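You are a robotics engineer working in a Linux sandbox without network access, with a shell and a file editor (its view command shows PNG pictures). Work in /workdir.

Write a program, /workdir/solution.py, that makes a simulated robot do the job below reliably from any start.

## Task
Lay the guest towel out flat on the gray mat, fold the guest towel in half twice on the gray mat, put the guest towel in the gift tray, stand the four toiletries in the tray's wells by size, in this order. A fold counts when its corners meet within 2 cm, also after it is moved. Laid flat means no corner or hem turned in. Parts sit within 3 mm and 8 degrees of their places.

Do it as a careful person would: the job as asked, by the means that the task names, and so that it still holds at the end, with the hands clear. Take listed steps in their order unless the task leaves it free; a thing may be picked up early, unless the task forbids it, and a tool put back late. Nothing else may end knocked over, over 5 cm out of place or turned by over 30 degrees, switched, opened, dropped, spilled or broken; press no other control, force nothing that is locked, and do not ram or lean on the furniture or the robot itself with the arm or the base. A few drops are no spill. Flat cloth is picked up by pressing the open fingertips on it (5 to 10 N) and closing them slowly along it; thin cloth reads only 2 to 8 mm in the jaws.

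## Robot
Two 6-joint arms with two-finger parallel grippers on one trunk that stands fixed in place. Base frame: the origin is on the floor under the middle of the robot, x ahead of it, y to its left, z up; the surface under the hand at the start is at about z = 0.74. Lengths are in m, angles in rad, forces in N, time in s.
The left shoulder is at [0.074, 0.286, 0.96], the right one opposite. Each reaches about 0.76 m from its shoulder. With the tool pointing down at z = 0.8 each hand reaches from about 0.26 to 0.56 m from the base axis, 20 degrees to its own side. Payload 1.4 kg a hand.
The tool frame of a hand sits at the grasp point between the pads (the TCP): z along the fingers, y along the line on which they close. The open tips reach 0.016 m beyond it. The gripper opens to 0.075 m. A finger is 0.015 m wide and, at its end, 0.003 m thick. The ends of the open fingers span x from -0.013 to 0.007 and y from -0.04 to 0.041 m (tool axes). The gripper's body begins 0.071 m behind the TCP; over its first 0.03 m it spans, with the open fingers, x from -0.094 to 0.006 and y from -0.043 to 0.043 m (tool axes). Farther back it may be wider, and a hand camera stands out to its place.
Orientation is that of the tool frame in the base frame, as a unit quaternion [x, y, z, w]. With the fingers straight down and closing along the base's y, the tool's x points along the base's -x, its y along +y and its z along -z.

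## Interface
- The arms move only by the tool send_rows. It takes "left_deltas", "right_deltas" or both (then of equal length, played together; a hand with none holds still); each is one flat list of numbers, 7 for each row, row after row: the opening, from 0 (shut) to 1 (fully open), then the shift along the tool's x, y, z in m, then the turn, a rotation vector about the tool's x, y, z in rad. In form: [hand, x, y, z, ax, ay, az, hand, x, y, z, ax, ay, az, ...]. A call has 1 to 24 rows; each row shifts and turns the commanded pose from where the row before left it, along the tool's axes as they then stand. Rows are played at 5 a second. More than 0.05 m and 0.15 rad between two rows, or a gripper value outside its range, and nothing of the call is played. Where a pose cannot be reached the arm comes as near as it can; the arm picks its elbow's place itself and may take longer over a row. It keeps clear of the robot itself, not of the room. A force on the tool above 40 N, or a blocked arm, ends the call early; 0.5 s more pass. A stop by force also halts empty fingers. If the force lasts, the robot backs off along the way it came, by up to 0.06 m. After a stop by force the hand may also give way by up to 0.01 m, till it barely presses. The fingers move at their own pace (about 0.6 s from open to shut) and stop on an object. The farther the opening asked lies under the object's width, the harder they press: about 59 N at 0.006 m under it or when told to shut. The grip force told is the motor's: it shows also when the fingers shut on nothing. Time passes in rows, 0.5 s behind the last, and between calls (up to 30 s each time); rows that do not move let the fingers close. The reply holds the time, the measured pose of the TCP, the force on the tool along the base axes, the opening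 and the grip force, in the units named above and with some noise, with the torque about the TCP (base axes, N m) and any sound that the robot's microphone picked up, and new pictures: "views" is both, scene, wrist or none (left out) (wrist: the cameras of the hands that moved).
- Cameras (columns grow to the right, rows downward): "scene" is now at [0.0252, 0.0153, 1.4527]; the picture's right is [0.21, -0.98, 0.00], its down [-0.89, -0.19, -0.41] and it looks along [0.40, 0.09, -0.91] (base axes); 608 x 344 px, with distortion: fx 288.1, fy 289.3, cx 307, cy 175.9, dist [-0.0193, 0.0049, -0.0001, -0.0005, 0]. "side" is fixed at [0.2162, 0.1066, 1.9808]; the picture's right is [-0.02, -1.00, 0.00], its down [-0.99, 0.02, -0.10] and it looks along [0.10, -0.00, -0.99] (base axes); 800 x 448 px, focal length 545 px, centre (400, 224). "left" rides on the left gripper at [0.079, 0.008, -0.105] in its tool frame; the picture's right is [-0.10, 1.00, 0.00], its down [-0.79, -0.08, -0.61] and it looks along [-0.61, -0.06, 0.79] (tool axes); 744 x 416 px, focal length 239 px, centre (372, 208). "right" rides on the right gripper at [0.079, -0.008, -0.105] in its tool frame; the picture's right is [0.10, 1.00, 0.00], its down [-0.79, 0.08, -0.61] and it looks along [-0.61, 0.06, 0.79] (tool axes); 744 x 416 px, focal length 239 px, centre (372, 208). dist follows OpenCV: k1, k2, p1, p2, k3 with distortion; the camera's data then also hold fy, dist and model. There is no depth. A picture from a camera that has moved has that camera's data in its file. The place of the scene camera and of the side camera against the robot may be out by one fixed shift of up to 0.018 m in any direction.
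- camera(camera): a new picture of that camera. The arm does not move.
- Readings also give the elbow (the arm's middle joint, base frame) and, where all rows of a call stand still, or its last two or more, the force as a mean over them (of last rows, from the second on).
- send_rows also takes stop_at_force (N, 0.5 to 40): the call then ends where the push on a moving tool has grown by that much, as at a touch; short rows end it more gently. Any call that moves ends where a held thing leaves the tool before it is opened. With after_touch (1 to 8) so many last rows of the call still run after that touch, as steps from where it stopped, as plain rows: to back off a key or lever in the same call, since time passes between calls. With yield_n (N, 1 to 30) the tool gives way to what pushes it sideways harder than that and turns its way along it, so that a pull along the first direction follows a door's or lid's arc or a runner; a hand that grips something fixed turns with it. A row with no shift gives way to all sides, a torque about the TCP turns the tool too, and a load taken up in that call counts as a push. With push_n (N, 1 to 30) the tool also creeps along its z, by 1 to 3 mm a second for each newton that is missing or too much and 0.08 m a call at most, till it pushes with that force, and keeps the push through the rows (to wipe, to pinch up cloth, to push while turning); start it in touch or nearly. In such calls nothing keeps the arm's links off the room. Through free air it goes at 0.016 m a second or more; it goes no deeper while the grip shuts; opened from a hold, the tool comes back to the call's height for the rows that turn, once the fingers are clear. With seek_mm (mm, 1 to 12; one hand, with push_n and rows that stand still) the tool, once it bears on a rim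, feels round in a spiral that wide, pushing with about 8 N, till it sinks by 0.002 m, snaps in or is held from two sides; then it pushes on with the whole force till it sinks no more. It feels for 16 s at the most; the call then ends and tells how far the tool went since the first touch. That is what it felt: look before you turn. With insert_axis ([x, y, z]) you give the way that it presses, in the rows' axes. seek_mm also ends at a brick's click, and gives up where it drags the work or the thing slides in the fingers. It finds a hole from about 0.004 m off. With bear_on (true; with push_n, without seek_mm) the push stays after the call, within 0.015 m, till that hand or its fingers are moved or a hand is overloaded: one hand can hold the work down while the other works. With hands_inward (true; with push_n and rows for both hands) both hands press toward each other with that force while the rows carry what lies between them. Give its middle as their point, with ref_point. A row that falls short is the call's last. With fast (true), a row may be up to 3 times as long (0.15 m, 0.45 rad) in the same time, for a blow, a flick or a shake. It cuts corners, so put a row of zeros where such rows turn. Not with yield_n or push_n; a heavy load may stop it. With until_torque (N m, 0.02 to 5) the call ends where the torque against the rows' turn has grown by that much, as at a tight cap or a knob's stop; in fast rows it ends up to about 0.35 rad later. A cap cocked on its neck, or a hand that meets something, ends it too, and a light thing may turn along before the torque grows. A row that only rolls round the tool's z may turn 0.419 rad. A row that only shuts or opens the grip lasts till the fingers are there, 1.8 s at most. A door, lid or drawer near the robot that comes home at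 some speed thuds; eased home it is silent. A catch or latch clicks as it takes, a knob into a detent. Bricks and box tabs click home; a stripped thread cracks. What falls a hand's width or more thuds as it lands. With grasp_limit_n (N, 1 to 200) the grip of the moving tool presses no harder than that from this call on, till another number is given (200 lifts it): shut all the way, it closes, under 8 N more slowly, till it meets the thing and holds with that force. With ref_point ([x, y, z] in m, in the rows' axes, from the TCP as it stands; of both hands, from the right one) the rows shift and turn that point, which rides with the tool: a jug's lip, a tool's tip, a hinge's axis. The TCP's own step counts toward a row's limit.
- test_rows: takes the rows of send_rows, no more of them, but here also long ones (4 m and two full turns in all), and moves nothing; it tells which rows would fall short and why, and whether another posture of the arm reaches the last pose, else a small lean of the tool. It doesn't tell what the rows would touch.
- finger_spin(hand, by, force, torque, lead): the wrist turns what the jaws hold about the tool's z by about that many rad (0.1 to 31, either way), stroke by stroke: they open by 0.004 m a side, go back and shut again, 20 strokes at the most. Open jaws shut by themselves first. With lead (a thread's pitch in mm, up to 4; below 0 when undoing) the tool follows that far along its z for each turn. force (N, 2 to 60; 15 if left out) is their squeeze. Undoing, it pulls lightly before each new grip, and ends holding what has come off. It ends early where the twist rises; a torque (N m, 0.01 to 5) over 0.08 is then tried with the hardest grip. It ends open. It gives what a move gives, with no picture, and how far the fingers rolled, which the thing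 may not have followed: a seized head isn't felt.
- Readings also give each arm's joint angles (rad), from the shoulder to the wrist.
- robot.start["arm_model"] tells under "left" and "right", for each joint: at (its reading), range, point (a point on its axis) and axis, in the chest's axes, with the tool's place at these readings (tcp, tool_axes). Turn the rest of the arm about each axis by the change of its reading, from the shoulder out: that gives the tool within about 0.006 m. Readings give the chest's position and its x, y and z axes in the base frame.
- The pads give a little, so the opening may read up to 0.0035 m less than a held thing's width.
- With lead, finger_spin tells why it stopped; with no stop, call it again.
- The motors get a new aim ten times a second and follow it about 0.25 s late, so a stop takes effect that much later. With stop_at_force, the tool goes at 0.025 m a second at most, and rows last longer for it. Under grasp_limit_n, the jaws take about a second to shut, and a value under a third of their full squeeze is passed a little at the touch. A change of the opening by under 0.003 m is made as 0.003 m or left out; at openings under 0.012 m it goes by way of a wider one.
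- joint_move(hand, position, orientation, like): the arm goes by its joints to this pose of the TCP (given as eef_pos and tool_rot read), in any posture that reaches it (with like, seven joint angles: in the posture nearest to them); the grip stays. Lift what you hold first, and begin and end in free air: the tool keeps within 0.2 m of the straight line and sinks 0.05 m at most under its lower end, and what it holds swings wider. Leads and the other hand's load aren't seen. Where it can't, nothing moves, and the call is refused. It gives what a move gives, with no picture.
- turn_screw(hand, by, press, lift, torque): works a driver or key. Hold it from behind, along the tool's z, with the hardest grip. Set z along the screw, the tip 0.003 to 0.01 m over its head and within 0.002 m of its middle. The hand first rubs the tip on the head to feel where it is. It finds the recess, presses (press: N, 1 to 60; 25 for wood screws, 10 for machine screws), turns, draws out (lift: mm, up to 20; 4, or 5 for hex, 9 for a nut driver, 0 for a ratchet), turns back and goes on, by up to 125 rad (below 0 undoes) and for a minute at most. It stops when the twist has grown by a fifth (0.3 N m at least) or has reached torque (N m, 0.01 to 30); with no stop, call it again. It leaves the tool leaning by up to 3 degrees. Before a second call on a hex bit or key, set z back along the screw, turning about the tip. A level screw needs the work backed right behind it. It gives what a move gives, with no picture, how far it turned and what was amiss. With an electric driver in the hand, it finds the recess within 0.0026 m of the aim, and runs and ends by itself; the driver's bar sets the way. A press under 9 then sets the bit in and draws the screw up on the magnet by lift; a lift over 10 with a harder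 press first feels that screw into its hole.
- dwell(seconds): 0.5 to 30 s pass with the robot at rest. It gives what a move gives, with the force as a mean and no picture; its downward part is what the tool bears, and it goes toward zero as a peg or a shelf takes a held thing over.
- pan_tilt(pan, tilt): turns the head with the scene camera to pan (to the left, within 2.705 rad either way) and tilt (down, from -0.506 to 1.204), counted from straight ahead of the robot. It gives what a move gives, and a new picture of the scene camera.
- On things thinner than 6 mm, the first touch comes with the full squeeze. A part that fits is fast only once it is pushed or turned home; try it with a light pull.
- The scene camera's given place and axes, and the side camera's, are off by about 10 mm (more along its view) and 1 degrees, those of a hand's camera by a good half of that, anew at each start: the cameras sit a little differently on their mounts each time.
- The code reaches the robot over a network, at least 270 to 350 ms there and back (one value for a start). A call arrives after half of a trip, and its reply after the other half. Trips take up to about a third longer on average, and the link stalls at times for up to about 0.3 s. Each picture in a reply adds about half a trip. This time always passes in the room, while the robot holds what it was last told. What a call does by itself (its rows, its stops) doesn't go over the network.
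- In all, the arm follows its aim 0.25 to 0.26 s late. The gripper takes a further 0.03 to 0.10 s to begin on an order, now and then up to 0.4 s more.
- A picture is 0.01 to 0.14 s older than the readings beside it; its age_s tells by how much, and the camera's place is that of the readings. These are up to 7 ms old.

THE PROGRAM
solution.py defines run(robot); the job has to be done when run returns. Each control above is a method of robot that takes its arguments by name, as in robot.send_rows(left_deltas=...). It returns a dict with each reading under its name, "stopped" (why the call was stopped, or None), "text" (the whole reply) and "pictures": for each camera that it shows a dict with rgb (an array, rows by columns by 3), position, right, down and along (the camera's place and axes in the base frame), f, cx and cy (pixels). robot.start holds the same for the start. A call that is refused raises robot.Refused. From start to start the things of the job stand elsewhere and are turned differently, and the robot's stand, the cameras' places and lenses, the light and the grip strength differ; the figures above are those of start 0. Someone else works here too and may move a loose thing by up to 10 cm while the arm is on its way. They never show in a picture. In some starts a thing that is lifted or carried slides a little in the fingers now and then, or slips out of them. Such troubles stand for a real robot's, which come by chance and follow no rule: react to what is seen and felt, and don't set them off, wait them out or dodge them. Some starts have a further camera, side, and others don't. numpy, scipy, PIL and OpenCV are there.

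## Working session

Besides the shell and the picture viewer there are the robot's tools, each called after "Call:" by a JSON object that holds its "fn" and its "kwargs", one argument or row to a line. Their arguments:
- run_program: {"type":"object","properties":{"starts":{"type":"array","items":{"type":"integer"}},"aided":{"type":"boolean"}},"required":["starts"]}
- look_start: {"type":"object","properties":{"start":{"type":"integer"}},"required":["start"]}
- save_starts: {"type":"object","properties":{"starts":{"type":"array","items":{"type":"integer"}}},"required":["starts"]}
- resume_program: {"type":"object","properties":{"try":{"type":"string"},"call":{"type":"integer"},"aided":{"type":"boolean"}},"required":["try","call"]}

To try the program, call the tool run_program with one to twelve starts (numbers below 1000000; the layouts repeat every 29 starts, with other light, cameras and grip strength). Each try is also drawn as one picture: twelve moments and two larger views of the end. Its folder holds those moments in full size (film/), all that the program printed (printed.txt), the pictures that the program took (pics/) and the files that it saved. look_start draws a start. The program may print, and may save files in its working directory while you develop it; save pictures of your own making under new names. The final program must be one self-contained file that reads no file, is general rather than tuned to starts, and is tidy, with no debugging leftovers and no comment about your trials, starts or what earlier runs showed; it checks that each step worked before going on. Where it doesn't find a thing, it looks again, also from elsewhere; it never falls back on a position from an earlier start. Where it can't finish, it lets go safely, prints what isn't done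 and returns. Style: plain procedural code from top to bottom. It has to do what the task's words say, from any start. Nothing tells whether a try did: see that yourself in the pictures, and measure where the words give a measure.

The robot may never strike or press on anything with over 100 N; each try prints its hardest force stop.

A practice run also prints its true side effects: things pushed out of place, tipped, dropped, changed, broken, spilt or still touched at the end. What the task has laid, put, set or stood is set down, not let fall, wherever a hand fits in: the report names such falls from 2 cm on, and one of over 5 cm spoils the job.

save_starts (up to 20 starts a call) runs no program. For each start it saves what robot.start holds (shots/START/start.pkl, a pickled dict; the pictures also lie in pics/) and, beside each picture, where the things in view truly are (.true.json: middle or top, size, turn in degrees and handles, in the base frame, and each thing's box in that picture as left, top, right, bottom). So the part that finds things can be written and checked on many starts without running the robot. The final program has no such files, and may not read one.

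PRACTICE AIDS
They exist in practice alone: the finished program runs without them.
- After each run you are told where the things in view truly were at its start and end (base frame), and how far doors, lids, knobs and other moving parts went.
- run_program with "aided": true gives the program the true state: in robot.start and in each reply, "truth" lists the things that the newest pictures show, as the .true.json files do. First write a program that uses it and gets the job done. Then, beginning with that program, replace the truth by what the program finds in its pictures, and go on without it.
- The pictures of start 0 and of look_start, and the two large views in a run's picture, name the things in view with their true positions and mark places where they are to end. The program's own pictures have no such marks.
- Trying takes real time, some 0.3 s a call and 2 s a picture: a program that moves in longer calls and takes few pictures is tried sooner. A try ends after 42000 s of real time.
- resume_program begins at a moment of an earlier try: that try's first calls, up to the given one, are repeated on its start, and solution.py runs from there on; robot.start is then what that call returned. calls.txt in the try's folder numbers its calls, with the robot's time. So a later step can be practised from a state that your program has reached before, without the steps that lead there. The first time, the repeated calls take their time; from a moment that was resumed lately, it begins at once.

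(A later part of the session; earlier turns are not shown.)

```bash
cd /workdir && cat src/g_towel.py && sed -n 1,260p src/h_cloth.py
```

```text
# ---------------------------------------------------------------- seeing the towel

LONG, SHORT, CLOTH_TOP = 0.376, 0.258, 0.745


def cloth(view):
    glare = (view["rgb"][..., 2] > 245) * (view["yellow"] < -0.04)
    return ramp(np.maximum(-view["yellow"], 2.6 * view["red"] * glare), 0.12, 0.22) * (view["red"] > -0.05) * ~view["hidden"]


def outline(view, centre, size, cell, z=CLOTH_TOP):
    """The rim of the largest patch of cloth around a place, anticlockwise, and which of its points are really seen."""
    grid = plan_grid(cell, centre - size, centre + size)
    pixels = project(view, at(grid, z))
    mask = grown(grown(sample(cloth(view), pixels) > 0.5, 1), -1)
    rims = cv2.findContours(mask.astype(np.uint8), cv2.RETR_EXTERNAL, cv2.CHAIN_APPROX_NONE)[0]
    rim = max(rims, key=cv2.contourArea)[:, 0, ::-1] if rims else []
    if len(rim) * cell < 0.08:
        return None, None
    blind = sample(view["hidden"], pixels, 1.0) > 0
    blind[[0, -1]] = blind[:, [0, -1]] = True
    points, shown = grid[rim[:, 0], rim[:, 1]], ~grown(blind, 3)[rim[:, 0], rim[:, 1]]
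    run = np.append(0, np.cumsum(length(np.roll(points, -1, 0) - points)))
    even = np.searchsorted(run, np.arange(0, run[-1], 0.002)) % len(points)
    points, shown = points[even], shown[even]
    return (points, shown) if area(points) > 0 else (points[::-1], shown[::-1])


def area(rim):
    return 0.5 * (left_of(rim) * np.roll(rim, -1, 0)).sum()


def tips(rim, shown):
    """The rim's pointed places: where, their angle, and which way the rim runs on from them and back."""
    span = min(16, len(rim) // 5)
    ahead, behind = unit(np.roll(rim, -span, 0) - rim), unit(np.roll(rim, span, 0) - rim)
    angle = np.arctan2((left_of(ahead) * behind).sum(1), (ahead * behind).sum(1)) % (2 * np.pi)
    sharpest = (angle == ndimage.minimum_filter1d(angle, span, mode="wrap")) & (angle < 2.3) & shown
    found = []
    for k in np.nonzero(sharpest)[0]:
        around = np.roll(rim, span + 2 - k, 0)[:2 * span + 5]
        on, back = unit(around[-3:].mean(0) - around[span + 5:span + 8].mean(0)), unit(around[:3].mean(0) - around[span - 3:span].mean(0))
        nose = around[span - 3:span + 8]
        found.append(dict(at=nose[np.argmin(nose @ (on + back))], angle=angle[k], index=k, on=on, back=back))
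    return found


def towel_outline(z=CLOTH_TOP):
    return outline(look("scene"), state["mat"][:2], 0.6, 0.002, z)


def drift(view, rim, spot, size, z=CLOTH_TOP):
    """How far a hand camera sees the cloth around a spot shifted from this rim; None where they don't match."""
    near, shown = outline(view, spot, size + 0.03, 0.0015, z)
    near = [] if near is None else near[shown & (length(near - spot) < size)]
    if len(near) < 15:
        return None
    tree, shift = cKDTree(np.vstack([rim, (rim + np.roll(rim, 1, 0)) / 2])), np.zeros(2)
    for cell, blur in ((0.003, 0.005), (0.0005, 0.003)):
        shifts = shift + plan_grid(cell, [-6 * cell] * 2, [6.5 * cell] * 2).reshape(-1, 2)
        match = np.exp(-0.5 * (tree.query(near - shifts[:, None])[0] / blur) ** 2).mean(1)
        shift = shifts[np.argmax(match - (length(shifts) / 0.05) ** 2)]
    return shift if match.max() > 0.35 else None


def bow(rim, a, b):
    """How far the rim strays from the straight line between two of its points."""
    first, last = (np.argmin(length(rim - p)) for p in (a, b))
    between = np.roll(rim, -first, 0)[:(last - first) % len(rim) + 1]
    return np.abs((between - a) @ left_of(unit(b - a))).max()


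def corners_of(rim):
    """Where the sides of a four-sided rim meet: near left, near right, far right, far left."""
    angle = wrap(np.radians(cv2.minAreaRect(rim.astype(np.float32))[2]), np.pi / 2)
    corners = []
    for k in np.argmax(rim @ ray(angle + np.pi * np.array([0.75, 1.25, 1.75, 0.25])).T, 0):
        around = np.roll(rim, -k, 0)
        sides = [cv2.fitLine(part.astype(np.float32), cv2.DIST_L2, 0, 1e-4, 1e-4)[:, 0] for part in (around[7:35], around[-34:-6])]
        normals = np.array([left_of(side[:2]) for side in sides])
        square = abs(np.linalg.det(normals)) > 0.7
        corners.append(np.linalg.solve(normals, [n @ side[2:] for n, side in zip(normals, sides)]) if square else rim[k])
    return np.array(corners, float)


def unevenness(rim, shown, size):
    """How far the rim is from a rectangle of this size (ahead, sideways); 1 is the limit."""
    corners = corners_of(rim)
    after = np.roll(corners, -1, 0)
    sides = length(after - corners) - np.tile(size[::-1] - 0.007, 2)
    diagonals = length(corners[:2] - corners[2:]) - length(size - 0.007)
    cut = cKDTree(rim).query(corners)[0]
    bows = [bow(rim, a, b) for a, b in zip(corners, after)]
    return np.array([np.abs(sides).max() / 0.015, np.abs(diagonals).max() / 0.018, cut.max() / 0.0088, max(bows) / 0.016, 2.0 * (~shown).any()])


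def corner_near(view, guess, ahead, outward, z):
    """Where a hand camera sees the corner that points ahead and outward, near a guess; None if it doesn't."""
    rim, shown = outline(view, guess, 0.09, 0.0015, z)
    if rim is None or not shown.any():
        return None
    a, b = ((rim[shown] - guess) @ np.column_stack([ahead, outward])).T
    tip = np.argmax(a + 0.6 * b)
    hem = a[(np.abs(b - b[tip] + 0.025) < 0.017) & (np.abs(a - a[tip]) < 0.012)]
    side = b[(np.abs(a - a[tip] + 0.017) < 0.01) & (np.abs(b - b[tip]) < 0.01)]
    return guess + ahead * np.median(hem) + outward * np.median(side) if min(len(hem), len(side)) > 3 else None


def edge_near(view, guess, ahead, outward, z):
    """Like corner_near, for a corner that is hidden: by the hem that runs up to it."""
    rim, shown = outline(view, guess - outward * 0.04, 0.09, 0.0015, z)
    a, b = ((rim[shown] - guess) @ np.column_stack([ahead, outward])).T if rim is not None else np.zeros((2, 0))
    on = (np.abs(a) < 0.035) & (np.abs(b + 0.047) < 0.035)
    if on.sum() < 12:
        return None
    a, b = a[on], b[on]
    slope = ((a - a.mean()) * (b - b.mean())).sum() / (((b - b.mean()) ** 2).sum() + 0.002)
    return guess + ahead * np.median(a - slope * b)


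def packet_pose(rim, expected):
    """The middle and heading of a four-sided rim, the heading nearest to an expected one, and half its length and width."""
    angle = expected + wrap(np.radians(cv2.minAreaRect(rim.astype(np.float32))[2]) - expected, np.pi / 2)
    low, high = np.percentile(in_frame(rim, np.array([0.0, 0.0, angle])), [2, 98], axis=0)
    return np.append(from_frame((low + high) / 2, np.array([0.0, 0.0, angle])), angle), (high - low) / 2

# ---------------------------------------------------------------- gripping cloth

DEPTH, INSET, LAYER = 0.026, 0.02, 0.0036
DICE = np.random.default_rng(0)
TURNS = np.stack(np.meshgrid(np.linspace(-1, 1, 9), np.arange(-18, 19) * 0.05, [0, 0.2, 0.45]), -1).reshape(-1, 3)


def clamp(edge_at, inward, side, depth=DEPTH, layers=1, play=0.3, floor=MAT_TOP):
    """A grip on an edge: one fingertip pins the cloth, on this side of the yaw, and the other scoops the edge up."""
    rise = LAYER * layers
    return dict(spot=edge_at + inward * depth, inward=inward, side=side, depth=depth, layers=layers, rise=rise, floor=floor,
                yaw=heading(inward) - side * np.pi / 2, tilt=0.0, play=play, kind="clamp", jaw=min(depth + 0.01 + 0.6 * rise, JAW))


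def landing(edge_at, inward, side, depth=DEPTH, layers=1, floor=MAT_TOP, play=0.3):
    """A grip as it sets its edge down: only the pinning fingertip touches."""
    return {**clamp(edge_at, inward, side, depth, layers, play, floor), "kind": "landing"}


def nip(outer, inward, side, jaw, floor):
    """A grip on all four layers from above: both fingertips draw them up into a ridge."""
    return {**clamp(outer, inward, side, jaw / 2, 4, 0.1, floor), "kind": "nip", "jaw": jaw}


def clamp_pose(grip, jaw, yaw, tilt, lean):
    """The fingertips' middle and the hand's angles when a grip has closed to this opening."""
    jaw = jaw * (grip["kind"] != "nip")
    cant = {"clamp": np.arcsin(grip["rise"] / max(jaw, 0.008 + 1.1 * grip["rise"])), "landing": -0.12, "nip": 0.0}[grip["kind"]] - lean
    place = grip["spot"] - grip["side"] * left_of(ray(yaw)) * jaw * np.cos(cant)[..., None] / 2
    height = grip["floor"] + grip["rise"] - jaw * np.sin(cant) / 2 + 0.005 * np.abs(np.sin(tilt))
    return at(place, height), np.stack([yaw, grip["side"] * cant, tilt], -1)


def clamp_step(grip, jaw, shift, rows=1):
    tip, angles = clamp_pose(grip, max(jaw, 0.004 + grip["rise"]), *grip["turn"])
    return tip_step(tip + shift, grip_axes(angles), jaw, rows)


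def fit_turn(hand, grip):
    """Choose the yaw, tilt and lean that reach and room allow for a grip; returns their cost."""
    def lack_of(turns):
        lack = 0.0
        for jaw in (grip["jaw"], 0.004 + grip["rise"]):
            tip, angles = clamp_pose(grip, jaw, *turns.T)
            axes = grip_axes(angles)
            pressed = tip - axes[..., 2] * TIP - UP * 0.006
            lack = lack + shortfall(hand, tip, axes, jaw) + np.maximum(0.5 - reach_margin(hand, pressed, axes) / 0.09, 0)
        return lack
    allowed = ((TURNS[:, 2] == 0) | (grip["kind"] == "landing")) & (np.abs(TURNS[:, 1]) < (0.31 if grip["layers"] > 2 else 1))
    changes = TURNS[allowed] * [grip["play"], 1, 1] - [0, grip["tilt"], 0]
    options = changes + [grip["yaw"], grip["tilt"], 0]
    grip["turn"], cost = cheapest(options, length(changes * [2, 1, 0.8]), lack_of)
    return cost


def holding(hand, least=0.0008):
    return state["jaw"][hand] == 0 and grip_width(hand) > least


def press(hand, force, rows):
    """Let the fingertips sink till they bear on what is under them."""
    down = {"insert_axis": (-state["aim"][hand][1][2]).tolist()} if abs(aimed_angles(hand)[2]) > 0.15 else {}
    move({hand: [step(rows=rows)]}, push_n=force, **down)
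    for _ in range(4):
        if state["reply"][hand + "_ft_force"][2] < 5:
            move({hand: [step(state["aim"][hand][0] - UP * 0.003), step(rows=2)]})


def lift_off(hand):
    move({hand: [step(state["aim"][hand][0] + UP * 0.02, rows=2), air_step(hand, aimed_tip(hand) + UP * 0.07, aimed_angles(hand), rows=2)]})


def slide(hand, spot, shift, spin=0.0):
    """Press on the cloth with the open fingertips and push it along the mat, turning it about them."""
    park([other for other in HANDS if other != hand])
    angles = np.array([(bearing(hand, spot) + bearing(hand, spot + shift) - spin) / 2, 0.0, 0.0])
    angles = eased(hand, at(spot, CLOTH_TOP), angles, JAW)[0]
    if travel({hand: (at(spot, 0.8), angles)}, JAW):
        press(hand, 6.5, 20)
        move({hand: [tip_step(aimed_tip(hand) + at(shift, 0.0), grip_axes(angles + [spin, 0, 0])), step(rows=2)]}, 0.012, push_n=6.5)
        lift_off(hand)


def take(grips, rim, squeeze=200):
    """Grip the cloth where it lies as the rim tells, scooping deeper with each try; returns whether the hands hold it."""
    park([h for h in HANDS if h not in grips and not holding(h)])
    for least in (0.0022, 0.0016, 0.0012):
        if max(fit_turn(h, grip) for h, grip in grips.items()) > 14:
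            return False
        poses = {h: clamp_pose(grip, grip["jaw"], *grip["turn"]) for h, grip in grips.items()}
        if not travel({h: (tip + UP * 0.06, angles) for h, (tip, angles) in poses.items()}, JAW, "wrist"):
            return False
        shifts, over, closing = {}, {}, {}
        for hand, grip in grips.items():
            stack = grip["floor"] + grip["rise"] - ground(grip["spot"])
            shifts[hand] = drift(seen(hand), rim, grip["spot"], 0.06 + 4 * stack, grip["floor"] + grip["rise"])
            log("drift", hand, shifts[hand], grip["turn"], grip["spot"])
            if shifts[hand] is None:
                return False
            over[hand] = clamp_step(grip, grip["jaw"], at(shifts[hand], 0.007 + 0.65 * stack), 3)
        if not move({h: [leg] for h, leg in over.items()}):
            return False
        settle({h: leg[:2] for h, leg in over.items()}, 0.002, 2)
        for hand, grip in grips.items():
            press(hand, 6.5, 8 + int((grip["floor"] + grip["rise"] - ground(grip["spot"])) / 0.004))
            tip, angles = poses[hand]
            log("down", hand, fingertip(hand) - tip - at(shifts[hand], 0.0), grip_angles(measured(hand)[1]), state["reply"][hand + "_ft_force"])
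            sunk = aimed_tip(hand) - tip + at(-0.008 * ray(angles[0]) * np.sin(angles[2]), 0.001 - 0.002 * ramp(length(tip[:2] - arm_base(hand)), 0.22, 0.32))
            closing[hand] = [clamp_step(grip, jaw, sunk) for jaw in np.arange(grip["jaw"], 0.0085 + grip["rise"], -0.004)]
            closing[hand] += [clamp_step(grip, 0.0, sunk + UP * 0.0003 * k) for k in range(4)]
        if grip["kind"] == "nip":
            move({hand: [step(jaw=0.026, rows=8)]}, push_n=8.0, grasp_limit_n=200)
            move({hand: [step(jaw=0.0, rows=3), step(rows=3)]}, views=DEV_VIEWS, grasp_limit_n=squeeze)
        else:
            move({h: legs[:-4] for h, legs in closing.items()}, grasp_limit_n=200)
            move({h: legs[-4:] for h, legs in closing.items()}, views=DEV_VIEWS, grasp_limit_n=squeeze)
        for hand, grip in grips.items():
            if state["jaw"][hand] > 0 or state["reply"][hand + "_finger_force"] < min(25, 0.6 * squeeze):
                move({hand: [step(jaw=0.0), step(rows=2)]})
                log("squeeze", state["reply"][hand + "_finger_force"])
            log("closed", hand, fingertip(hand) - clamp_pose(grip, 0.004 + grip["rise"], *grip["turn"])[0] - at(shifts[hand], 0.0), grip_width(hand), state["reply"][hand + "_ft_force"])
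            if holding(hand, least):
                grip["spot"] = grip["spot"] + shifts[hand]
            else:
                move({hand: [step(jaw=grip["jaw"], rows=4)]})
                grip["rise"] += 0.0018
        grips = {h: grip for h, grip in grips.items() if not holding(h)}
        if not grips:
            return True
    return False


def carry(tracks, speed=0.035, views=None):
    """Lead gripping hands along their tracks (fingertip place and wished angles); returns whether they still hold."""
    paths, before = {h: [] for h in tracks}, {h: (aimed_tip(h), aimed_angles(h)) for h in tracks}
    for stops in zip(*tracks.values()):
        after = {h: (tip, unwound(h, tip, wish)) for h, (tip, wish) in zip(tracks, stops)}
        count = 1 + int(max(length(after[h][0] - before[h][0]) for h in tracks) / (2.01 * speed + 0.02))
        for hand in tracks:
            paths[hand] += [air_step(hand, *(a + (b - a) * k / count for a, b in zip(before[hand], after[hand])))
                            for k in range(1, count + 1)]
        before = after
    return move(paths, speed, views) and all(holding(h) for h in tracks)


def hover(grip, back, height, cant):
    """A track's stop over a grip's place, so far toward the cloth's body, with the fingers leaning that way."""
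    yaw, tilt, lean = grip["turn"]
    return at(grip["spot"] + grip["inward"] * back, grip["floor"] + height), (yaw, grip["side"] * (cant - 1.5 * lean), tilt)


def laying(grip, hang, drag):
    """The track that brushes hanging cloth down, so that it lies flat behind its edge when that has come to a grip's place."""
    stops = [(hang + drag + 0.01, hang + 0.04, 0.15), (hang + drag - 0.025, hang, 0.25),
             (hang + drag - 0.08, hang - 0.045, 0.3), (0.025, 0.028 + grip["rise"], 0.3)]
    return [hover(grip, *stop) for stop in stops]


def steady_tilt(hand, grip, track_of):
    """Give a grip the tilt that also serves the track that goes with it; returns what the two cost."""
    fit_turn(hand, grip)
    grip["tilt"] = grip["turn"][1]
    for tip, (yaw, cant, _) in track_of(grip):
        grip["tilt"] = eased(hand, tip, (yaw, cant, grip["tilt"]), 0.008)[0][2]
    cost = fit_turn(hand, grip)
    return cost + 0.5 * abs(grip["turn"][1]) + max(eased(hand, tip, wish, 0.008)[1] for tip, wish in track_of(grip))


def poise(grips, height=0.012):
    """Bring the held edges to rest so high over their places, in the posture in which they are set down."""
    over = {h: clamp_step(grip, 0.0, UP * height, 2) for h, grip in grips.items()}
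    move({h: [leg] for h, leg in over.items()})
    settle({h: leg[:2] for h, leg in over.items()})


def set_down(grips, height=0.012, brush=0.0):
    """From their poise: pin the held edges, let them unroll, brush over them so far, and lift the hands off."""
    paths = {}
    for hand, grip in grips.items():
        (aim_p, aim_R), (p, R, _, _) = state["aim"][hand], clamp_step(grip, 0.0, UP * height)
        log("set", hand, measured(hand)[0] - p, grip["spot"], grip["turn"])
        off, twist = aim_p - p - UP * 0.002, aim_R @ R.T
        legs = [clamp_step(grip, 0.0, off, 4)]
        legs += [clamp_step(grip, jaw, off) for jaw in np.linspace(0.008 + grip["rise"], grip["jaw"], 8)]
        legs += [clamp_step(grip, grip["jaw"], off + UP * z, 2) for z in (0.0, 0.015)]
        tip, angles = clamp_pose(grip, grip["jaw"], *grip["turn"])
        tip = tip + off - at(grip["inward"] * brush, 0.0)
        paths[hand] = [step(p, twist @ R, jaw, rows) for p, R, jaw, rows in legs]
        paths[hand] += [air_step(hand, tip + UP * z, angles, grip["jaw"], rows) for z, rows in ((0.015, 1 + int(brush / 0.01)), (0.03, 2), (0.07, 2))]
    if state.get("fine"):
        move({h: path[:10] for h, path in paths.items()}, views=DEV_VIEWS); tw("opened")
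        paths = {h: path[10:] for h, path in paths.items()}
    move(paths)


def slip_out(hand, end, drop, slope):
    """Lower the slanted fingers so far, raise the upper one, and draw them out from under the edge that they hold."""
    p, R = state["aim"][hand]
    log("slip", fingertip(hand) - at(end["spot"], end["floor"]), grip_angles(measured(hand)[1]), grip_width(hand))
    jaw, loose = grip_width(hand) + 0.012, p - UP * drop + R[:, 1] * np.sign(R[2, 1]) * 0.006
    move({hand: [step(p - UP * drop, rows=3), step(loose, jaw=jaw, rows=3), step(rows=2)]}, views=DEV_VIEWS)
    tw("opened")
    p = loose + at(-end["inward"], slope) * (end["depth"] + 0.025)
    move({hand: [step(p, rows=9), air_step(hand, p + R[:, 2] * TIP + UP * 0.05, aimed_angles(hand) * [1, 0.5, 1], jaw + 0.02, 3)]})


def stroke(hand, start, end, height):
    """Draw the trailing fingertips from one place to another, just above the cloth, which pushes humps out of it."""
    lying = landing(end, unit(start - end), 1 if np.cos(heading(end - start) + np.pi / 2 - bearing(hand, end)) > 0 else -1, 0.0)
    lying["turn"] = np.array([lying["yaw"], 0.0, 0.0])
    run = length(start - end)
    if travel({hand: hover(lying, run, height + 0.035, 0.3)}, 0.008):
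        over = air_step(hand, *hover(lying, run, height + 0.008, 0.3), rows=3)
        move({hand: [over]})
        settle({hand: over[:2]})
        move({hand: [air_step(hand, *hover(lying, back, height, 0.3), rows=2) for back in np.linspace(run, 0, 5)]})
        log("stroked", fingertip(hand)[2] - MAT_TOP)
        move({hand: [air_step(hand, *hover(lying, 0.0, height + 0.05, 0.15))]})


def open_hands(hands):
    for hand in hands:
        if state["jaw"][hand] == 0:
            move({hand: [air_step(hand, aimed_tip(hand) + UP * z, aimed_angles(hand), 0.04, 3) for z in (0.0, 0.06)]})


def let_go():
    """Trail whatever cloth the hands hold down onto the mat, and open them."""
    held = [h for h in HANDS if holding(h) and aimed_tip(h)[2] > 0.82]
    open_hands([h for h in HANDS if h not in held])
    if held:
        park([h for h in HANDS if h not in held])
        first = {"left": 0.15 if len(held) > 1 else -0.03, "right": -0.15 if len(held) > 1 else -0.08}
        carry({h: [(at(from_frame(stop, state["place"]), z), aimed_angles(h) * [1, 0, 0])
                   for stop, z in (([0.14, first[h]], 0.95), ([0.02, SIDE[h] * 0.15], 0.77))] for h in held})
        open_hands(held)


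# ---------------------------------------------------------------- laying the towel flat

def room_around(points):
    """How far these places on the mat are from all that stands on it."""
    return np.min([box_distance(in_frame(points, pose), half) - rounding for pose, half, rounding, _ in state["solids"].values()], 0)


def hem_clamp(place, hand):
    return clamp(from_frame([0.0, SIDE[hand] * (LONG / 2 - INSET)], place), ray(place[2]), -1)


def work_place():
    """Where the flat towel lies best for both hands: the middle of its near hem, and the heading across it."""
    mat, options = state["mat"], []
    near = max(0.014 - MAT[0], 0.255 - mat[0])
    for v in np.arange(-0.15, MAT[1] - LONG / 2 - 0.02, 0.01):
        place = np.append(from_frame([near, v], mat), mat[2])
        room = room_around(from_frame(box_points([0, -LONG / 2, 0], [SHORT, LONG / 2, 0], (9, 9, 1))[:, :2], place)).min()
        if room > 0.025 and len(options) < 8:
            far = turned_over(hem_clamp(place, "right"), from_frame([SHORT / 2 + 0.022, -LONG / 2], place), -left_of(ray(mat[2])), INSET + 0.01, DEPTH)
            cost = fit_turn("right", hem_clamp(place, "right")) + fit_turn("right", far)
```

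```bash
cd /workdir && sed -n 260,490p src/h_cloth.py && cat src/i_fold.py
```

```text
            cost = fit_turn("right", hem_clamp(place, "right")) + fit_turn("right", far)
            cost += fit_turn("left", clamp(from_frame([0.09, -LONG / 2], place), left_of(ray(mat[2])), 1, 0.035, 2, 0.15))
            options.append((cost - 8 * min(room, 0.045) + 2 * v, place))
    log("place", [(round(float(c), 2), round(float(p[1]), 3)) for c, p in options])
    return min(options, key=lambda option: option[0])[1] if options else None


def corner_clamp(tip, onward, side, inset=INSET):
    """A grip on the hem that runs on from a tip, or on the one that runs back from it."""
    along = tip["on"] if onward else tip["back"]
    grip = clamp(tip["at"] + along * inset, left_of(along) * (1 if onward else -1), side, play=0.45)
    return {**grip, "inset": inset, "corner": tip["at"], "onward": onward}


def free_corner(rim, shown, away, chance):
    """A grip for the left hand on what looks most like a free corner, far from a place; chance varies the choice."""
    options = []
    for tip in tips(rim, shown):
        looks = 0.8 * abs(tip["angle"] - 1.57) - 8 * length(tip["at"] - away) + 3 * tip["at"][0] + chance * DICE.random()
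        for side in (1, -1):
            grip = corner_clamp(tip, False, side)
            options.append((looks + 0.3 * fit_turn("left", grip) + 0.3 * (side > 0), grip))
    cost, grip = min(options, key=lambda option: option[0], default=(np.inf, None))
    return grip if cost < 1.5 + chance else None


def anchor_for(middle):
    """Where a swung corner is best put down: well away from the heap, on its near right, and handy for the right hand."""
    place = state["place"]
    spots = from_frame(plan_grid(0.015, (0.0, -LONG / 2 - 0.06), (0.11, 0.0)).reshape(-1, 2), place)
    far, room = length(spots - middle), room_around(spots)
    cost = 6 * np.abs(spots[:, 0] - middle[0] + 0.09) + 30 * np.maximum(0.295 - far, 0) + 1.5 * np.maximum(far - 0.32, 0)
    cost += 15 * np.maximum(0.045 - room, 0) + 10 * (room < 0.025) + 6 * np.maximum(length(spots - arm_base("right")) - 0.54, 0)
    best = np.argsort(cost)[:8]
    cost = cost[best] + [0.6 * fit_turn("right", clamp(spot + [0.0, INSET], ray(place[2]), -1)) for spot in spots[best]]
    return np.append(spots[best[cost.argmin()]], place[2] + 0.2)


def swing(grip, middle, low):
    """Open the heap by the held corner, which ends within the right hand's reach; returns where, or None.

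    Low, the corner peels the heap open over its far side; otherwise the towel is hung up and trailed out."""
    top = from_frame([0.13, LONG / 2 + 0.07], state["place"])
    anchor = anchor_for(middle if low else top)
    end = landing(from_frame([INSET, 0.0], anchor), left_of(ray(anchor[2])), -grip["side"] if low else 1, play=0.9)
    log("anchor", anchor, anchor[:2] - middle, fit_turn("left", end), end["turn"])
    start, first, last = aimed_tip("left")[:2], aimed_angles("left")[0], unwound("left", end["spot"], end["turn"])[0]
    if low:
        out, over = middle[0] + 0.09, min(anchor[1], middle[1] - 0.28)
        stops = [((start + [out, start[1] - 0.03]) / 2, 0.075), ([out, start[1] - 0.04], 0.1), ([out - 0.01, (start[1] + over) / 2 - 0.03], 0.1),
                 ([out - 0.04, over], 0.1), (from_frame([0.05, -0.005], anchor), 0.08)]
        yaws = np.linspace(first, last, 6)
    else:
        stops = [(start + (top - start) * run, z) for run, z in ((0.2, 0.14), (0.5, 0.26), (0.8, 0.37))] + [(top, V["hang"])] * 6
        stops += [(top + (end["spot"] - top) * run, z * V["hang"]) for run, z in ((0.06, 0.88), (0.26, 0.66), (0.55, 0.39), (0.85, 0.15))]
        yaws = [first, (first + bearing("left", start)) / 2] + [bearing("left", xy) for xy, _ in stops[1:-1]] + [last]
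    track = [(at(xy, CLOTH_TOP + z), (yaw, 0.0, 3.2 * max(z - 0.11, 0))) for (xy, z), yaw in zip([(start, 0.035)] + stops, yaws)]
    if not carry({"left": track + [hover(end, 0.01, 0.025, 0.2)]}, 0.03):
        return None
    move({"left": [clamp_step(end, 0.0, UP * 0.012, 3)]})
    set_down({"left": end})
    return anchor[:2]


def hem_pairs(rim, shown, corner):
    """Pairs of the rim's tips, in the rim's order, each with a doubt that they end a long hem.

    Where a corner is known to lie, its hems may still be gathered into pleats."""
    found, pairs = tips(rim, shown), []

    def run(a, b):
        return (b["index"] - a["index"]) % len(rim) * 0.002

    def short_hem(a, b):
        square = max(a["angle"], b["angle"]) < 1.95
        return square and 0.2 < length(b["at"] - a["at"]) < SHORT + 0.01 and 0.225 < run(a, b) < SHORT + 0.028 and bow(rim, a["at"], b["at"]) < 0.03
    for a in found:
        for b in found:
            chord = b["at"] - a["at"]
            known = corner is not None and min(length(tip["at"] - corner) for tip in (a, b)) < 0.07
            if 0.13 < length(chord) < LONG + 0.07 and run(a, b) < 0.5 and (known or not short_hem(a, b)):
                beside = any(short_hem(c, a) or short_hem(b, c) for c in found)
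                doubt = 4 * sum(max(tip["angle"] - 1.85, 0) for tip in (a, b)) - 0.7 * beside + (-0.5 if known else 0.9 * (corner is not None))
                doubt += (3 if known else 6 if beside else 20) * max(0.3 - run(a, b), 0)
                doubt += 12 * max(run(a, b) - 0.41, 0) + 15 * max(length(chord) - LONG, 0)
                aligned = a["on"] @ unit(chord), -b["back"] @ unit(chord)
                doubt += 4 * (1 - max(aligned))
                doubt += sum(4 * max(2.1 - c["angle"], 0) for c in found if 0 < run(a, c) < run(a, b))
                bulge = ((a["at"] - np.roll(rim, -a["index"], 0)[:int(run(a, b) / 0.002)]) @ left_of(unit(chord))).max()
                crossing = min(aligned) > 0.96 and max(a["angle"], b["angle"]) < 1.9 and 0.315 < length(chord) < LONG + 0.01
                pairs.append((min(doubt + 25 * max(bulge - 0.05, 0), 0.6 if crossing else np.inf), a, b))
    return pairs


def long_hem(rim, shown, corner, far_doubt):
    """Grips for both hands on what looks like the corners of a long hem, or None; a far doubt below zero doubts near hems."""
    pairs = [(doubt + max(far_doubt * np.sign(b["at"][1] - a["at"][1]), 0), a, b) for doubt, a, b in hem_pairs(rim, shown, corner)]
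    for doubt, a, b in sorted(pairs, key=lambda pair: pair[0])[:4]:
        near = b["at"][1] < a["at"][1]
        clean = bow(rim, a["at"], b["at"]) < 0.025 and length(a["at"] - b["at"]) > LONG - 0.04
        grips = {}
        for hand, tip in (("right", b if near else a), ("left", a if near else b)):
            inset = 0.045 if clean and (tip["angle"] < 1.62 or hand == "right") else INSET
            grips[hand] = corner_clamp(tip, tip is a, -1 if near else 1, inset)
        cost = sum(fit_turn(h, grip) for h, grip in grips.items())
        log("pair", true_pair(a["at"], b["at"]), round(doubt, 2), round(cost, 2), length(a["at"] - b["at"]), [g["inset"] for g in grips.values()], a["angle"], b["angle"])
        if doubt < max(1.5, far_doubt - 0.5) and cost < 10:
            return grips
    return None


def take_anew(hand, grips):
    """Find a corner that has shifted in the hand's own picture, and grip it there."""
    grip = grips[hand]
    if not travel({hand: (at(grip["spot"], 0.82), grip["turn"] * [1, 0, 0] + [0, 0, grip["turn"][1]])}, JAW, "wrist"):
        return False
    rim, shown = outline(seen(hand), grip["corner"], 0.11, 0.002)
    near = [] if rim is None else [tip for tip in tips(rim, shown) if length(tip["at"] - grip["corner"]) < 0.06]
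    log("anew", hand, len(near))
    if near:
        grips[hand] = corner_clamp(min(near, key=lambda tip: tip["angle"]), grip["onward"], grip["side"], grip["inset"])
    return bool(near) and take({hand: grips[hand]}, rim)


def take_both(grips, rim):
    """Grip a hem with both hands; where its ends lie close, the left one first draws its end out of the right one's way."""
    def taken(hands):
        return take({h: grips[h] for h in hands}, rim) or all(holding(h) or take_anew(h, grips) for h in hands)
    apart = grips["left"]["spot"] - grips["right"]["spot"]
    if length(apart) > 0.25:
        return taken(HANDS)
    if not taken(["left"]):
        return False
    tip, angles = aimed_tip("left"), aimed_angles("left") * [1, 0, 1]
    aside = tip[:2] + unit(unit(apart) + [0, 1]) * (0.27 - length(apart))
    return carry({"left": [(tip + UP * 0.025, angles), (at(aside, 0.79), angles)]}, 0.03) and taken(["right"])


def spread(held):
    """With a long hem in both hands: hang the towel, draw the hem taut, and lay the towel down toward the robot."""
    place, hang, lifts = state["place"], SHORT - DEPTH, {}
    sideways = {h: SIDE[h] * (LONG / 2 - grip["inset"] - 0.001) for h, grip in held.items()}
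    for hand, grip in held.items():
        start, first = aimed_tip(hand), aimed_angles(hand) * [1, 0, 1]
        top, wish = from_frame([0.1, sideways[hand] - SIDE[hand] * 0.018], place), np.array([place[2] + np.pi / 2, 0, first[2]])
        lifts[hand] = [(at(start[:2] + (top - start[:2]) * run - grip["inward"] * back, max(MAT_TOP + z, start[2])), first + (wish - first) * run)
                       for run, back, z in ((0.0, 0.01, 0.025), (0.4, 0.035, 0.07), (0.8, 0.02, 0.18), (1, 0.0, 0.29), (1, 0.0, 0.29))]
    if not carry(lifts, 0.035, DEV_SCENE):
        return False
    sideways = {h: sideways[h] - SIDE[h] * 0.018 for h in HANDS}
    for stage in range(7):
        if stage:
            sideways = {h: sideways[h] + (SIDE[h] * 0.009 if stage < 3 else 0.018 * (h == "left")) for h in HANDS}
            move({h: [air_step(h, at(from_frame([0.1, sideways[h]], place), lift[-1][0][2]), lift[-1][1], rows=2), step()]
                  for h, lift in lifts.items()})
        lacking = sideways["left"] - sideways["right"] - length(fingertip("left") - fingertip("right"))
        log("stretch", stage, lacking)
        if lacking > (0.014 if stage < 2 else 0.008) or not all(holding(h) for h in HANDS):
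            sideways = {h: sideways[h] - SIDE[h] * max(lacking / 2 - 0.003, 0) for h in HANDS}
            break
    tw("hung1")
    grips = {h: landing(from_frame([0.0, sideways[h]], place), ray(place[2]), -1) for h in HANDS}
    for drag in (0.05, 0.035, 0.02, 0.005):
        costs = [steady_tilt(h, grip, lambda grip: laying(grip, hang, drag)) for h, grip in grips.items()]
        if max(costs) < 10:
            break
    log("spread", lacking, drag, costs, [g["turn"] for g in grips.values()])
    tracks = {h: laying(grip, hang, drag) for h, grip in grips.items()}
    if not carry({h: track[:1] * 4 + track[1:] for h, track in tracks.items()}, 0.028):
        return False
    poise(grips)
    set_down(grips)
    return True


def lay_flat(lies, corner=None):
    """Open the towel out until it lies flat; returns its rim, or None. It lies as a "heap", as a "strip" or "anyhow"."""
    best, spreads, stalled, swings = 0.0, 0, 0, 0
    for attempt in range(45):
        park(HANDS)
        rim, shown = towel_outline()
        if rim is None:
            continue
        tw("look")
        uneven, opened = unevenness(rim, shown, np.array([SHORT, LONG])), area(rim) / (LONG * SHORT)
        log("uneven", uneven, opened, lies, spreads, stalled)
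        if uneven.max() < 1:
            return rim
        if dev_late(): return None
        middle = rim.mean(0)
        if lies == "heap" and not attempt:
            anchor = anchor_for(middle)[:2]
            crowded = max(0.3 - length(anchor - middle), 0) + max(0.055 - room_around(anchor), 0)
            if crowded > 0.02:
                slide("left", middle, ray(state["place"][2] + np.pi / 2) * min(crowded + 0.01, 0.09))
                continue
        if opened > best + 0.03:
            best, stalled = opened, 0
        doubled = lies == "strip" and opened < 0.62 and not swings
        if doubled:
            far_doubt = 2.0 if spreads else -2.0
        elif not spreads:
            far_doubt = 3.0 if lies == "heap" and swings == 1 else 0.3
        else:
            far_doubt = -0.8 if stalled % 2 or opened < 0.6 and not stalled else 0.5
        promising = opened > 0.42 and stalled < 2 + doubled + 3 * ramp(opened, 0.6, 0.9) and (swings or lies != "heap" or opened > 0.68)
        grips = long_hem(rim, shown, corner, far_doubt) if promising else None
        if grips:
            for grip in grips.values():
                grip["rise"] -= V["thin"] * doubled
            done = take_both(grips, rim) and spread(grips)
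            spreads, stalled, corner = spreads + done, stalled + 1, None if done or stalled else corner
            if not done and holding("left") and not holding("right") and aimed_tip("left")[2] > 0.82:
                log("LOST")
                open_hands(["right"])
                park(["right"])
                corner = swing(grips["left"], middle, False)
                best, spreads, swings = 0.0, 0, swings + 1
        else:
            grip = free_corner(rim, shown, middle if corner is None else corner, 0.7 * (attempt > 1))
            corner = swing(grip, middle, lies == "heap" and not swings) if grip and take({"left": grip}, rim) else None
            done = corner is not None
            best, spreads, swings = 0.0, 0, swings + done
        if not done:
            log("MISS")
            let_go()
    return None


# ---------------------------------------------------------------- folding

POISE, HANG = 0.028, 0.14


def laid_on(corner, target, inward, outward, side, inset, flap, layers, floor):
    """A grip as it lays its corner on a target near the corner below; so much cloth unrolls from the fingers."""
    end = landing(target - outward * inset, inward, side, flap, layers, floor)
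    return {**end, "corner": corner, "outward": outward}


def turned_over(grip, corner, outward, inset, flap):
    """The grip as it lays its edge, turned over, on a corner that lies below."""
    end = laid_on(corner, corner, -grip["inward"], outward, -grip["side"], inset, flap, grip["layers"], MAT_TOP + LAYER * grip["layers"])
    return {**end, "tilt": grip["tilt"], "jaw": grip["jaw"] + 0.015}


def follow_edge(hand, end):
    """Shift an edge's place with the hem below it, as the slanted hand's camera has just seen that."""
    corner = edge_near(seen(hand), end["corner"], -end["inward"], end["outward"], MAT_TOP + 0.003)
    log("edge", end["corner"], corner, fingertip(hand))
    tw("hover")
    if corner is not None:
        end.update(spot=end["spot"] + corner - end["corner"], corner=corner)


def follow_corners(ends, limit):
    """Shift the edges' places with the corners below them, as the hand cameras have just seen these."""
    for hand, end in ends.items():
        level = end["floor"] + 0.5 * (end["floor"] - ground(end["spot"])) - 0.002
        corner = corner_near(seen(hand), end["corner"], -end["inward"], end["outward"], level)
        log("far", hand, end["corner"], corner, (fingertip(hand)[:2] - (end["corner"] if corner is None else corner)) @ end["inward"], fingertip(hand)[2] - MAT_TOP)
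        if corner is not None and length(corner - end["corner"]) < limit:
            end.update(spot=end["spot"] + corner - end["corner"], corner=corner)
    tw("hover")


def lay_on(ends, stops, brush, first=0.05, rounds=3):
    """Line the held edges up with the corners below while the layers still slide on each other, then set them straight down."""
    follow_corners(ends, first)
    for hand, end in ends.items():
        fit_turn(hand, end)
    for stop in stops:
        if not carry({h: [hover(end, *stop)] * 3 for h, end in ends.items()}, 0.015, "wrist"):
            return False
        follow_corners(ends, 0.018)
    move({h: [clamp_step(end, 0.0, UP * POISE, 3)] for h, end in ends.items()})
    for k in range(rounds):
        goals = {h: clamp_step(end, 0.0, UP * POISE)[:2] for h, end in ends.items()}
        off = {h: goal for h, goal in goals.items() if not k or length(goal[0] - measured(h)[0]) > 0.003}
        if not off or not correct(off, "wrist"):
            break
        follow_corners({h: ends[h] for h in off}, 0.018)
    set_down(ends, POISE, brush)
    return True


def first_fold(rim):
    """Lift the near hem, which draws the far one within reach, and lay it on that."""
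    near_left, near_right, far_right, far_left = corners_of(rim)
    along = unit(near_left - near_right)
    ahead, grips, ends = -left_of(along), {}, {}

    def track_of(grip):
        return [hover(grip, *stop) for stop in ((0.0, 0.03, 0.3), (-0.02, 0.15, 0.2), (0.0, 0.11, 0.0), (0.04, 0.075, -0.3))]
    for hand, corner in (("right", near_right), ("left", near_left)):
        grips[hand] = clamp(corner - SIDE[hand] * along * V["inset"], ahead, -1, play=0.15)
        steady_tilt(hand, grips[hand], track_of)
    if not take(grips, rim) or not carry({h: track_of(grip) + track_of(grip)[-1:] for h, grip in grips.items()}, 0.025, "wrist"):
        return False
    for hand, grip in grips.items():
        outward = SIDE[hand] * along
        ends[hand] = turned_over(grip, grip["spot"] + ahead * 0.135 + outward * V["inset"], outward, V["inset"] - 0.003 - SIDE[hand] * V["pre"][hand], V["flap1"][hand])
    return lay_on(ends, ((0.034, 0.042, 0.3), (0.006, 0.058, 0.1)), 0.035)


def slant_for(hand, end, height, slope, most, jaw):
    """The largest cant with which a hand can set an edge down and slip out from under it."""
    cants = np.arange(most, 0.25, -0.05)
    tip, (yaw, _, tilt) = hover(end, 0.0, height, 0.0)
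    axes = grip_axes(np.column_stack([np.full(len(cants), yaw), end["side"] * cants, np.full(len(cants), tilt)]))
    lack = sum(shortfall(hand, tip + at(-end["inward"], slope) * out, axes, jaw) for out in (0.0, 0.5 * end["depth"], end["depth"] + 0.025))
    return cants[lack.argmin()]


def second_fold(rim):
    """Lay the strip's left end on its right one. The fingers roll over with it, so that its two layers stay together."""
    _, near_moves, moves, stays = corners_of(rim)[[1, 0, 3, 2]]
    along = unit(stays - moves)
    grip = clamp(moves + unit(near_moves - moves) * V["from2"], along, -1, V["depth2"], 2, play=0.15)
    flap = V["depth2"] - 0.01
    radius, high = (length(stays - moves) - grip["depth"] - flap) / 2, LONG / 2 - grip["depth"] + V["high2"]

    def track_of(grip):
        arc = ((0.7, 0.4), (1.1, 0.2), (1.5, 0.0), (1.85, -0.2), (2.15, -0.35))
        return [hover(grip, 0.012, 0.035, 0.5)] + [hover(grip, radius * (1 - np.cos(a)), high * np.sin(a), cant) for a, cant in arc]
    log("fold2", steady_tilt("left", grip, track_of))
    track = track_of(grip)
    if not take({"left": grip}, rim, V["squeeze"]) or not carry({"left": track + track[-1:]}, 0.025, "wrist"):
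        return False
    end = turned_over(grip, stays, left_of(along), V["from2"] - 0.003 - V["across2"], flap + V["short2"])
    follow_corners({"left": end}, 0.08)
    end["turn"] = np.array([grip["turn"][0], grip["turn"][1], 0.0])
    cant = slant_for("left", end, 0.016, 0.15, V["cant2"], V["jaw2"])
    if not carry({"left": [hover(end, 0.025, 0.075, 0.45)] * 2}, 0.015, "wrist"):
        return False
    follow_corners({"left": end}, 0.03)
    if not carry({"left": [hover(end, 0.004, 0.045, cant)] * 2}, 0.015, "wrist"):
        return False
    follow_edge("left", end)
    cant = slant_for("left", end, 0.016, 0.15, cant, V["jaw2"])
    move({"left": [air_step("left", *hover(end, 0.0, 0.027, cant), rows=3)]})
    for k in range(3):
        goal = air_step("left", *hover(end, 0.0, 0.027, cant))[:2]
        if k and length(goal[0] - measured("left")[0]) < 0.003 or not correct({"left": goal}, "wrist"):
            break
        follow_edge("left", end)
    tw("held2")
    slip_out("left", end, 0.011, 0.15)
    return True


def open_second(rim, pose, half):
    """Turn the folded towel's upper half back, so that it lies as a strip again."""
    inward = -ray(pose[2])
    grip = clamp(from_frame(half - [0, 0.027], pose), inward, 1, 0.045, 1, 0.15, MAT_TOP + 3 * LAYER)
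    grip["rise"] = V["rise4"]
    end = landing(from_frame(half - [LONG + 0.015, 0.027], pose), -inward, -1, 0.035, 2)

    def track_of(grip):
        return [hover(grip, *stop) for stop in ((0.01, 0.03, 0.5), (0.05, 0.09, 0.3), (0.14, 0.125, 0.0), (0.23, 0.09, -0.3))]
    steady_tilt("left", grip, track_of)
    fit_turn("left", end)
    if not take({"left": grip}, rim, 12) or not carry({"left": track_of(grip) + [hover(end, 0.0, 0.04, 0.3)]}, 0.025):
        return False
    poise({"left": end})
    set_down({"left": end}, 0.012, 0.03)
    return True


def packet_grip(pose, half, side, floor):
    """A grip near the folded towel's corners; its frame's x runs to its open end, and the corners lie to the left."""
    askew, from_end, from_hem, jaw = V["how"][:4]
    return {**nip(from_frame(half - [from_end, from_hem], pose), -ray(pose[2] + askew), side, jaw, floor), "pose": pose}


def laying_packet(end):
    """The track that brushes the hanging packet down, and then its flap the other way."""
    short = end["jaw"] / 2 - 0.01
    stops = [(HANG + 0.02, HANG + 0.04, 0.0), (HANG - 0.015, HANG, 0.0), (HANG - 0.065, HANG - 0.045, -0.1),
             (short, 0.055, -V["how"][5]), (short, 0.035, -V["how"][5]), (short + V["how"][4], 0.022, 0.0)]
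    return [hover(end, *stop) for stop in stops]


def strain(hand, grip):
    """What a grip on all layers costs a hand: it holds them best upright, within easy reach."""
    out = grip["spot"] - arm_base(hand)
    return fit_turn(hand, grip) + 3 * abs(grip["turn"][1]) + 3 * max(length(out) - 0.42, 0) + 0.1 * abs(wrap(grip["yaw"] - heading(out)))


def plan_carry(pose, half, goals, floor):
    """The cheapest way to take the folded towel from a pose to one of the goals: its cost, the hand, and the two grips."""
    plans = []
    for hand in V["hands"]:
        for side in (1, -1):
            grip = packet_grip(pose, half, side, ground(pose[:2]))
            cost = strain(hand, grip)
            for goal in goals if cost < 10 else []:
                end = packet_grip(goal, half, side, floor)
                plans.append((cost + steady_tilt(hand, end, laying_packet) + strain(hand, end), hand, grip, end))
    return min(plans, key=lambda plan: plan[0], default=(np.inf, None, None, None))


def tray_poses(half):
    """The two ways in which the folded towel can lie in the tray's compartment, with the spare length at its open end."""
    lies = state["tray"][2] + np.array([0.5, -0.5]) * np.pi
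    return [np.append(from_frame(COMPARTMENT, state["tray"]) - ray(lie) * np.clip(0.107 - half[0], 0, 0.015), lie) for lie in lies]


def handy_pose(pose, half):
    """A pose on the mat to which the folded towel can be carried, and from which it goes best into the tray."""
    options = []
    for hand in HANDS:
        for side in (1, -1):
            ends = [packet_grip(goal, half, side, FLOOR) for goal in tray_poses(half)]
            options.append((min(strain(hand, end) for end in ends), hand, side))
    _, hand, side = min(options)
    log("tray hands", options)
    options = []
    for turned in -np.array([0.5, 0.65, 0.8, 0.95]) * np.pi:
        for spot in plan_grid(0.04, (0.09, -0.14), (0.18, 0.15)).reshape(-1, 2):
            goal = np.append(from_frame(spot, state["place"]), state["place"][2] + turned)
            corners = from_frame(box_points([*-half, 0], [*half, 0], (5, 5, 1))[:, :2], goal)
            if room_around(corners).min() > 0.035 and box_distance(in_frame(corners, state["mat"]), MAT).max() < -0.01:
                grip = packet_grip(goal, half, side, MAT_TOP)
                stretch = max(length(grip["spot"] - arm_base(h)) for h in (hand, "left"))
                options.append((3 * max(stretch - 0.4, 0.33 - stretch, 0) + 0.1 * abs(wrap(goal[2] - pose[2])) + 0.5 * length(goal[:2] - pose[:2]), goal, grip))
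    found = [(cost + strain(hand, grip), goal) for cost, goal, grip in sorted(options, key=lambda option: option[0])[:12]]
    log("handy", [(round(float(c), 2), g) for c, g in found[:4]])
    return min(found, key=lambda option: option[0], default=(0, pose))[1]


def carry_packet(rim, hand, grip, end):
    """Hang the folded towel up by a ridge near its corners, lay it down as the end grip tells, and press the ridge out."""
    log("carry", hand, grip["side"], grip["turn"], end["turn"], end["pose"])
    if not take({hand: grip}, rim, V["how"][6]):
        return False
    tw("nipped")
    track = laying_packet(end)
    top, wish = track[0]
    passed = np.linspace(grip["spot"] + grip["inward"] * 0.8 * HANG, top[:2], 20)
    under = [solid[3] for solid in state["solids"].values() if box_distance(in_frame(passed, solid[0]), solid[1]).min() < 0.13]
    high = max(max(under + [MAT_TOP]) + HANG + 0.06, top[2])
    stops = (0.0, 0.04, 0.0), (0.2 * HANG, 0.7 * HANG, 0.0), (0.55 * HANG, HANG + 0.02, 0.0), (0.65 * HANG, high - grip["floor"], 0.0)
    if not carry({hand: [hover(grip, *stop) for stop in stops]}, 0.03):
        return False
    first = aimed_angles(hand)
    places = sweep(hand, aimed_tip(hand), at(top, high), 4)
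    if not carry({hand: [(place, first + (unwound(hand, top, wish) - first) * k / 4) for k, place in enumerate(places)]}, 0.04):
        return False
    if not carry({hand: track[:1] * 4}, 0.03, DEV_BOTH):
        return False
    tw("over4")
    if not carry({hand: track[:-2]}, 0.022):
        return False
    settle({hand: air_step(hand, *track[-3])[:2]}, 0.004, 1)
    move({hand: [air_step(hand, *stop, rows=4) for stop in track[-2:]]})
    press(hand, 6.5, 10)
    if state.get("fine"): look(hand); state["robot"].note(state["reply"].get("truth")); tw("landed")
    ahead = at(-end["inward"] * (end["jaw"] / 2 - 0.01 + V["how"][4]), 0.0)
    p = state["aim"][hand][0]
    move({hand: [step(p + ahead * 0.4, jaw=grip_width(hand) + 0.004, rows=4), step(p + ahead, jaw=end["jaw"], rows=7), step(rows=2)]}, push_n=6.5)
    lift_off(hand)
    return True
```

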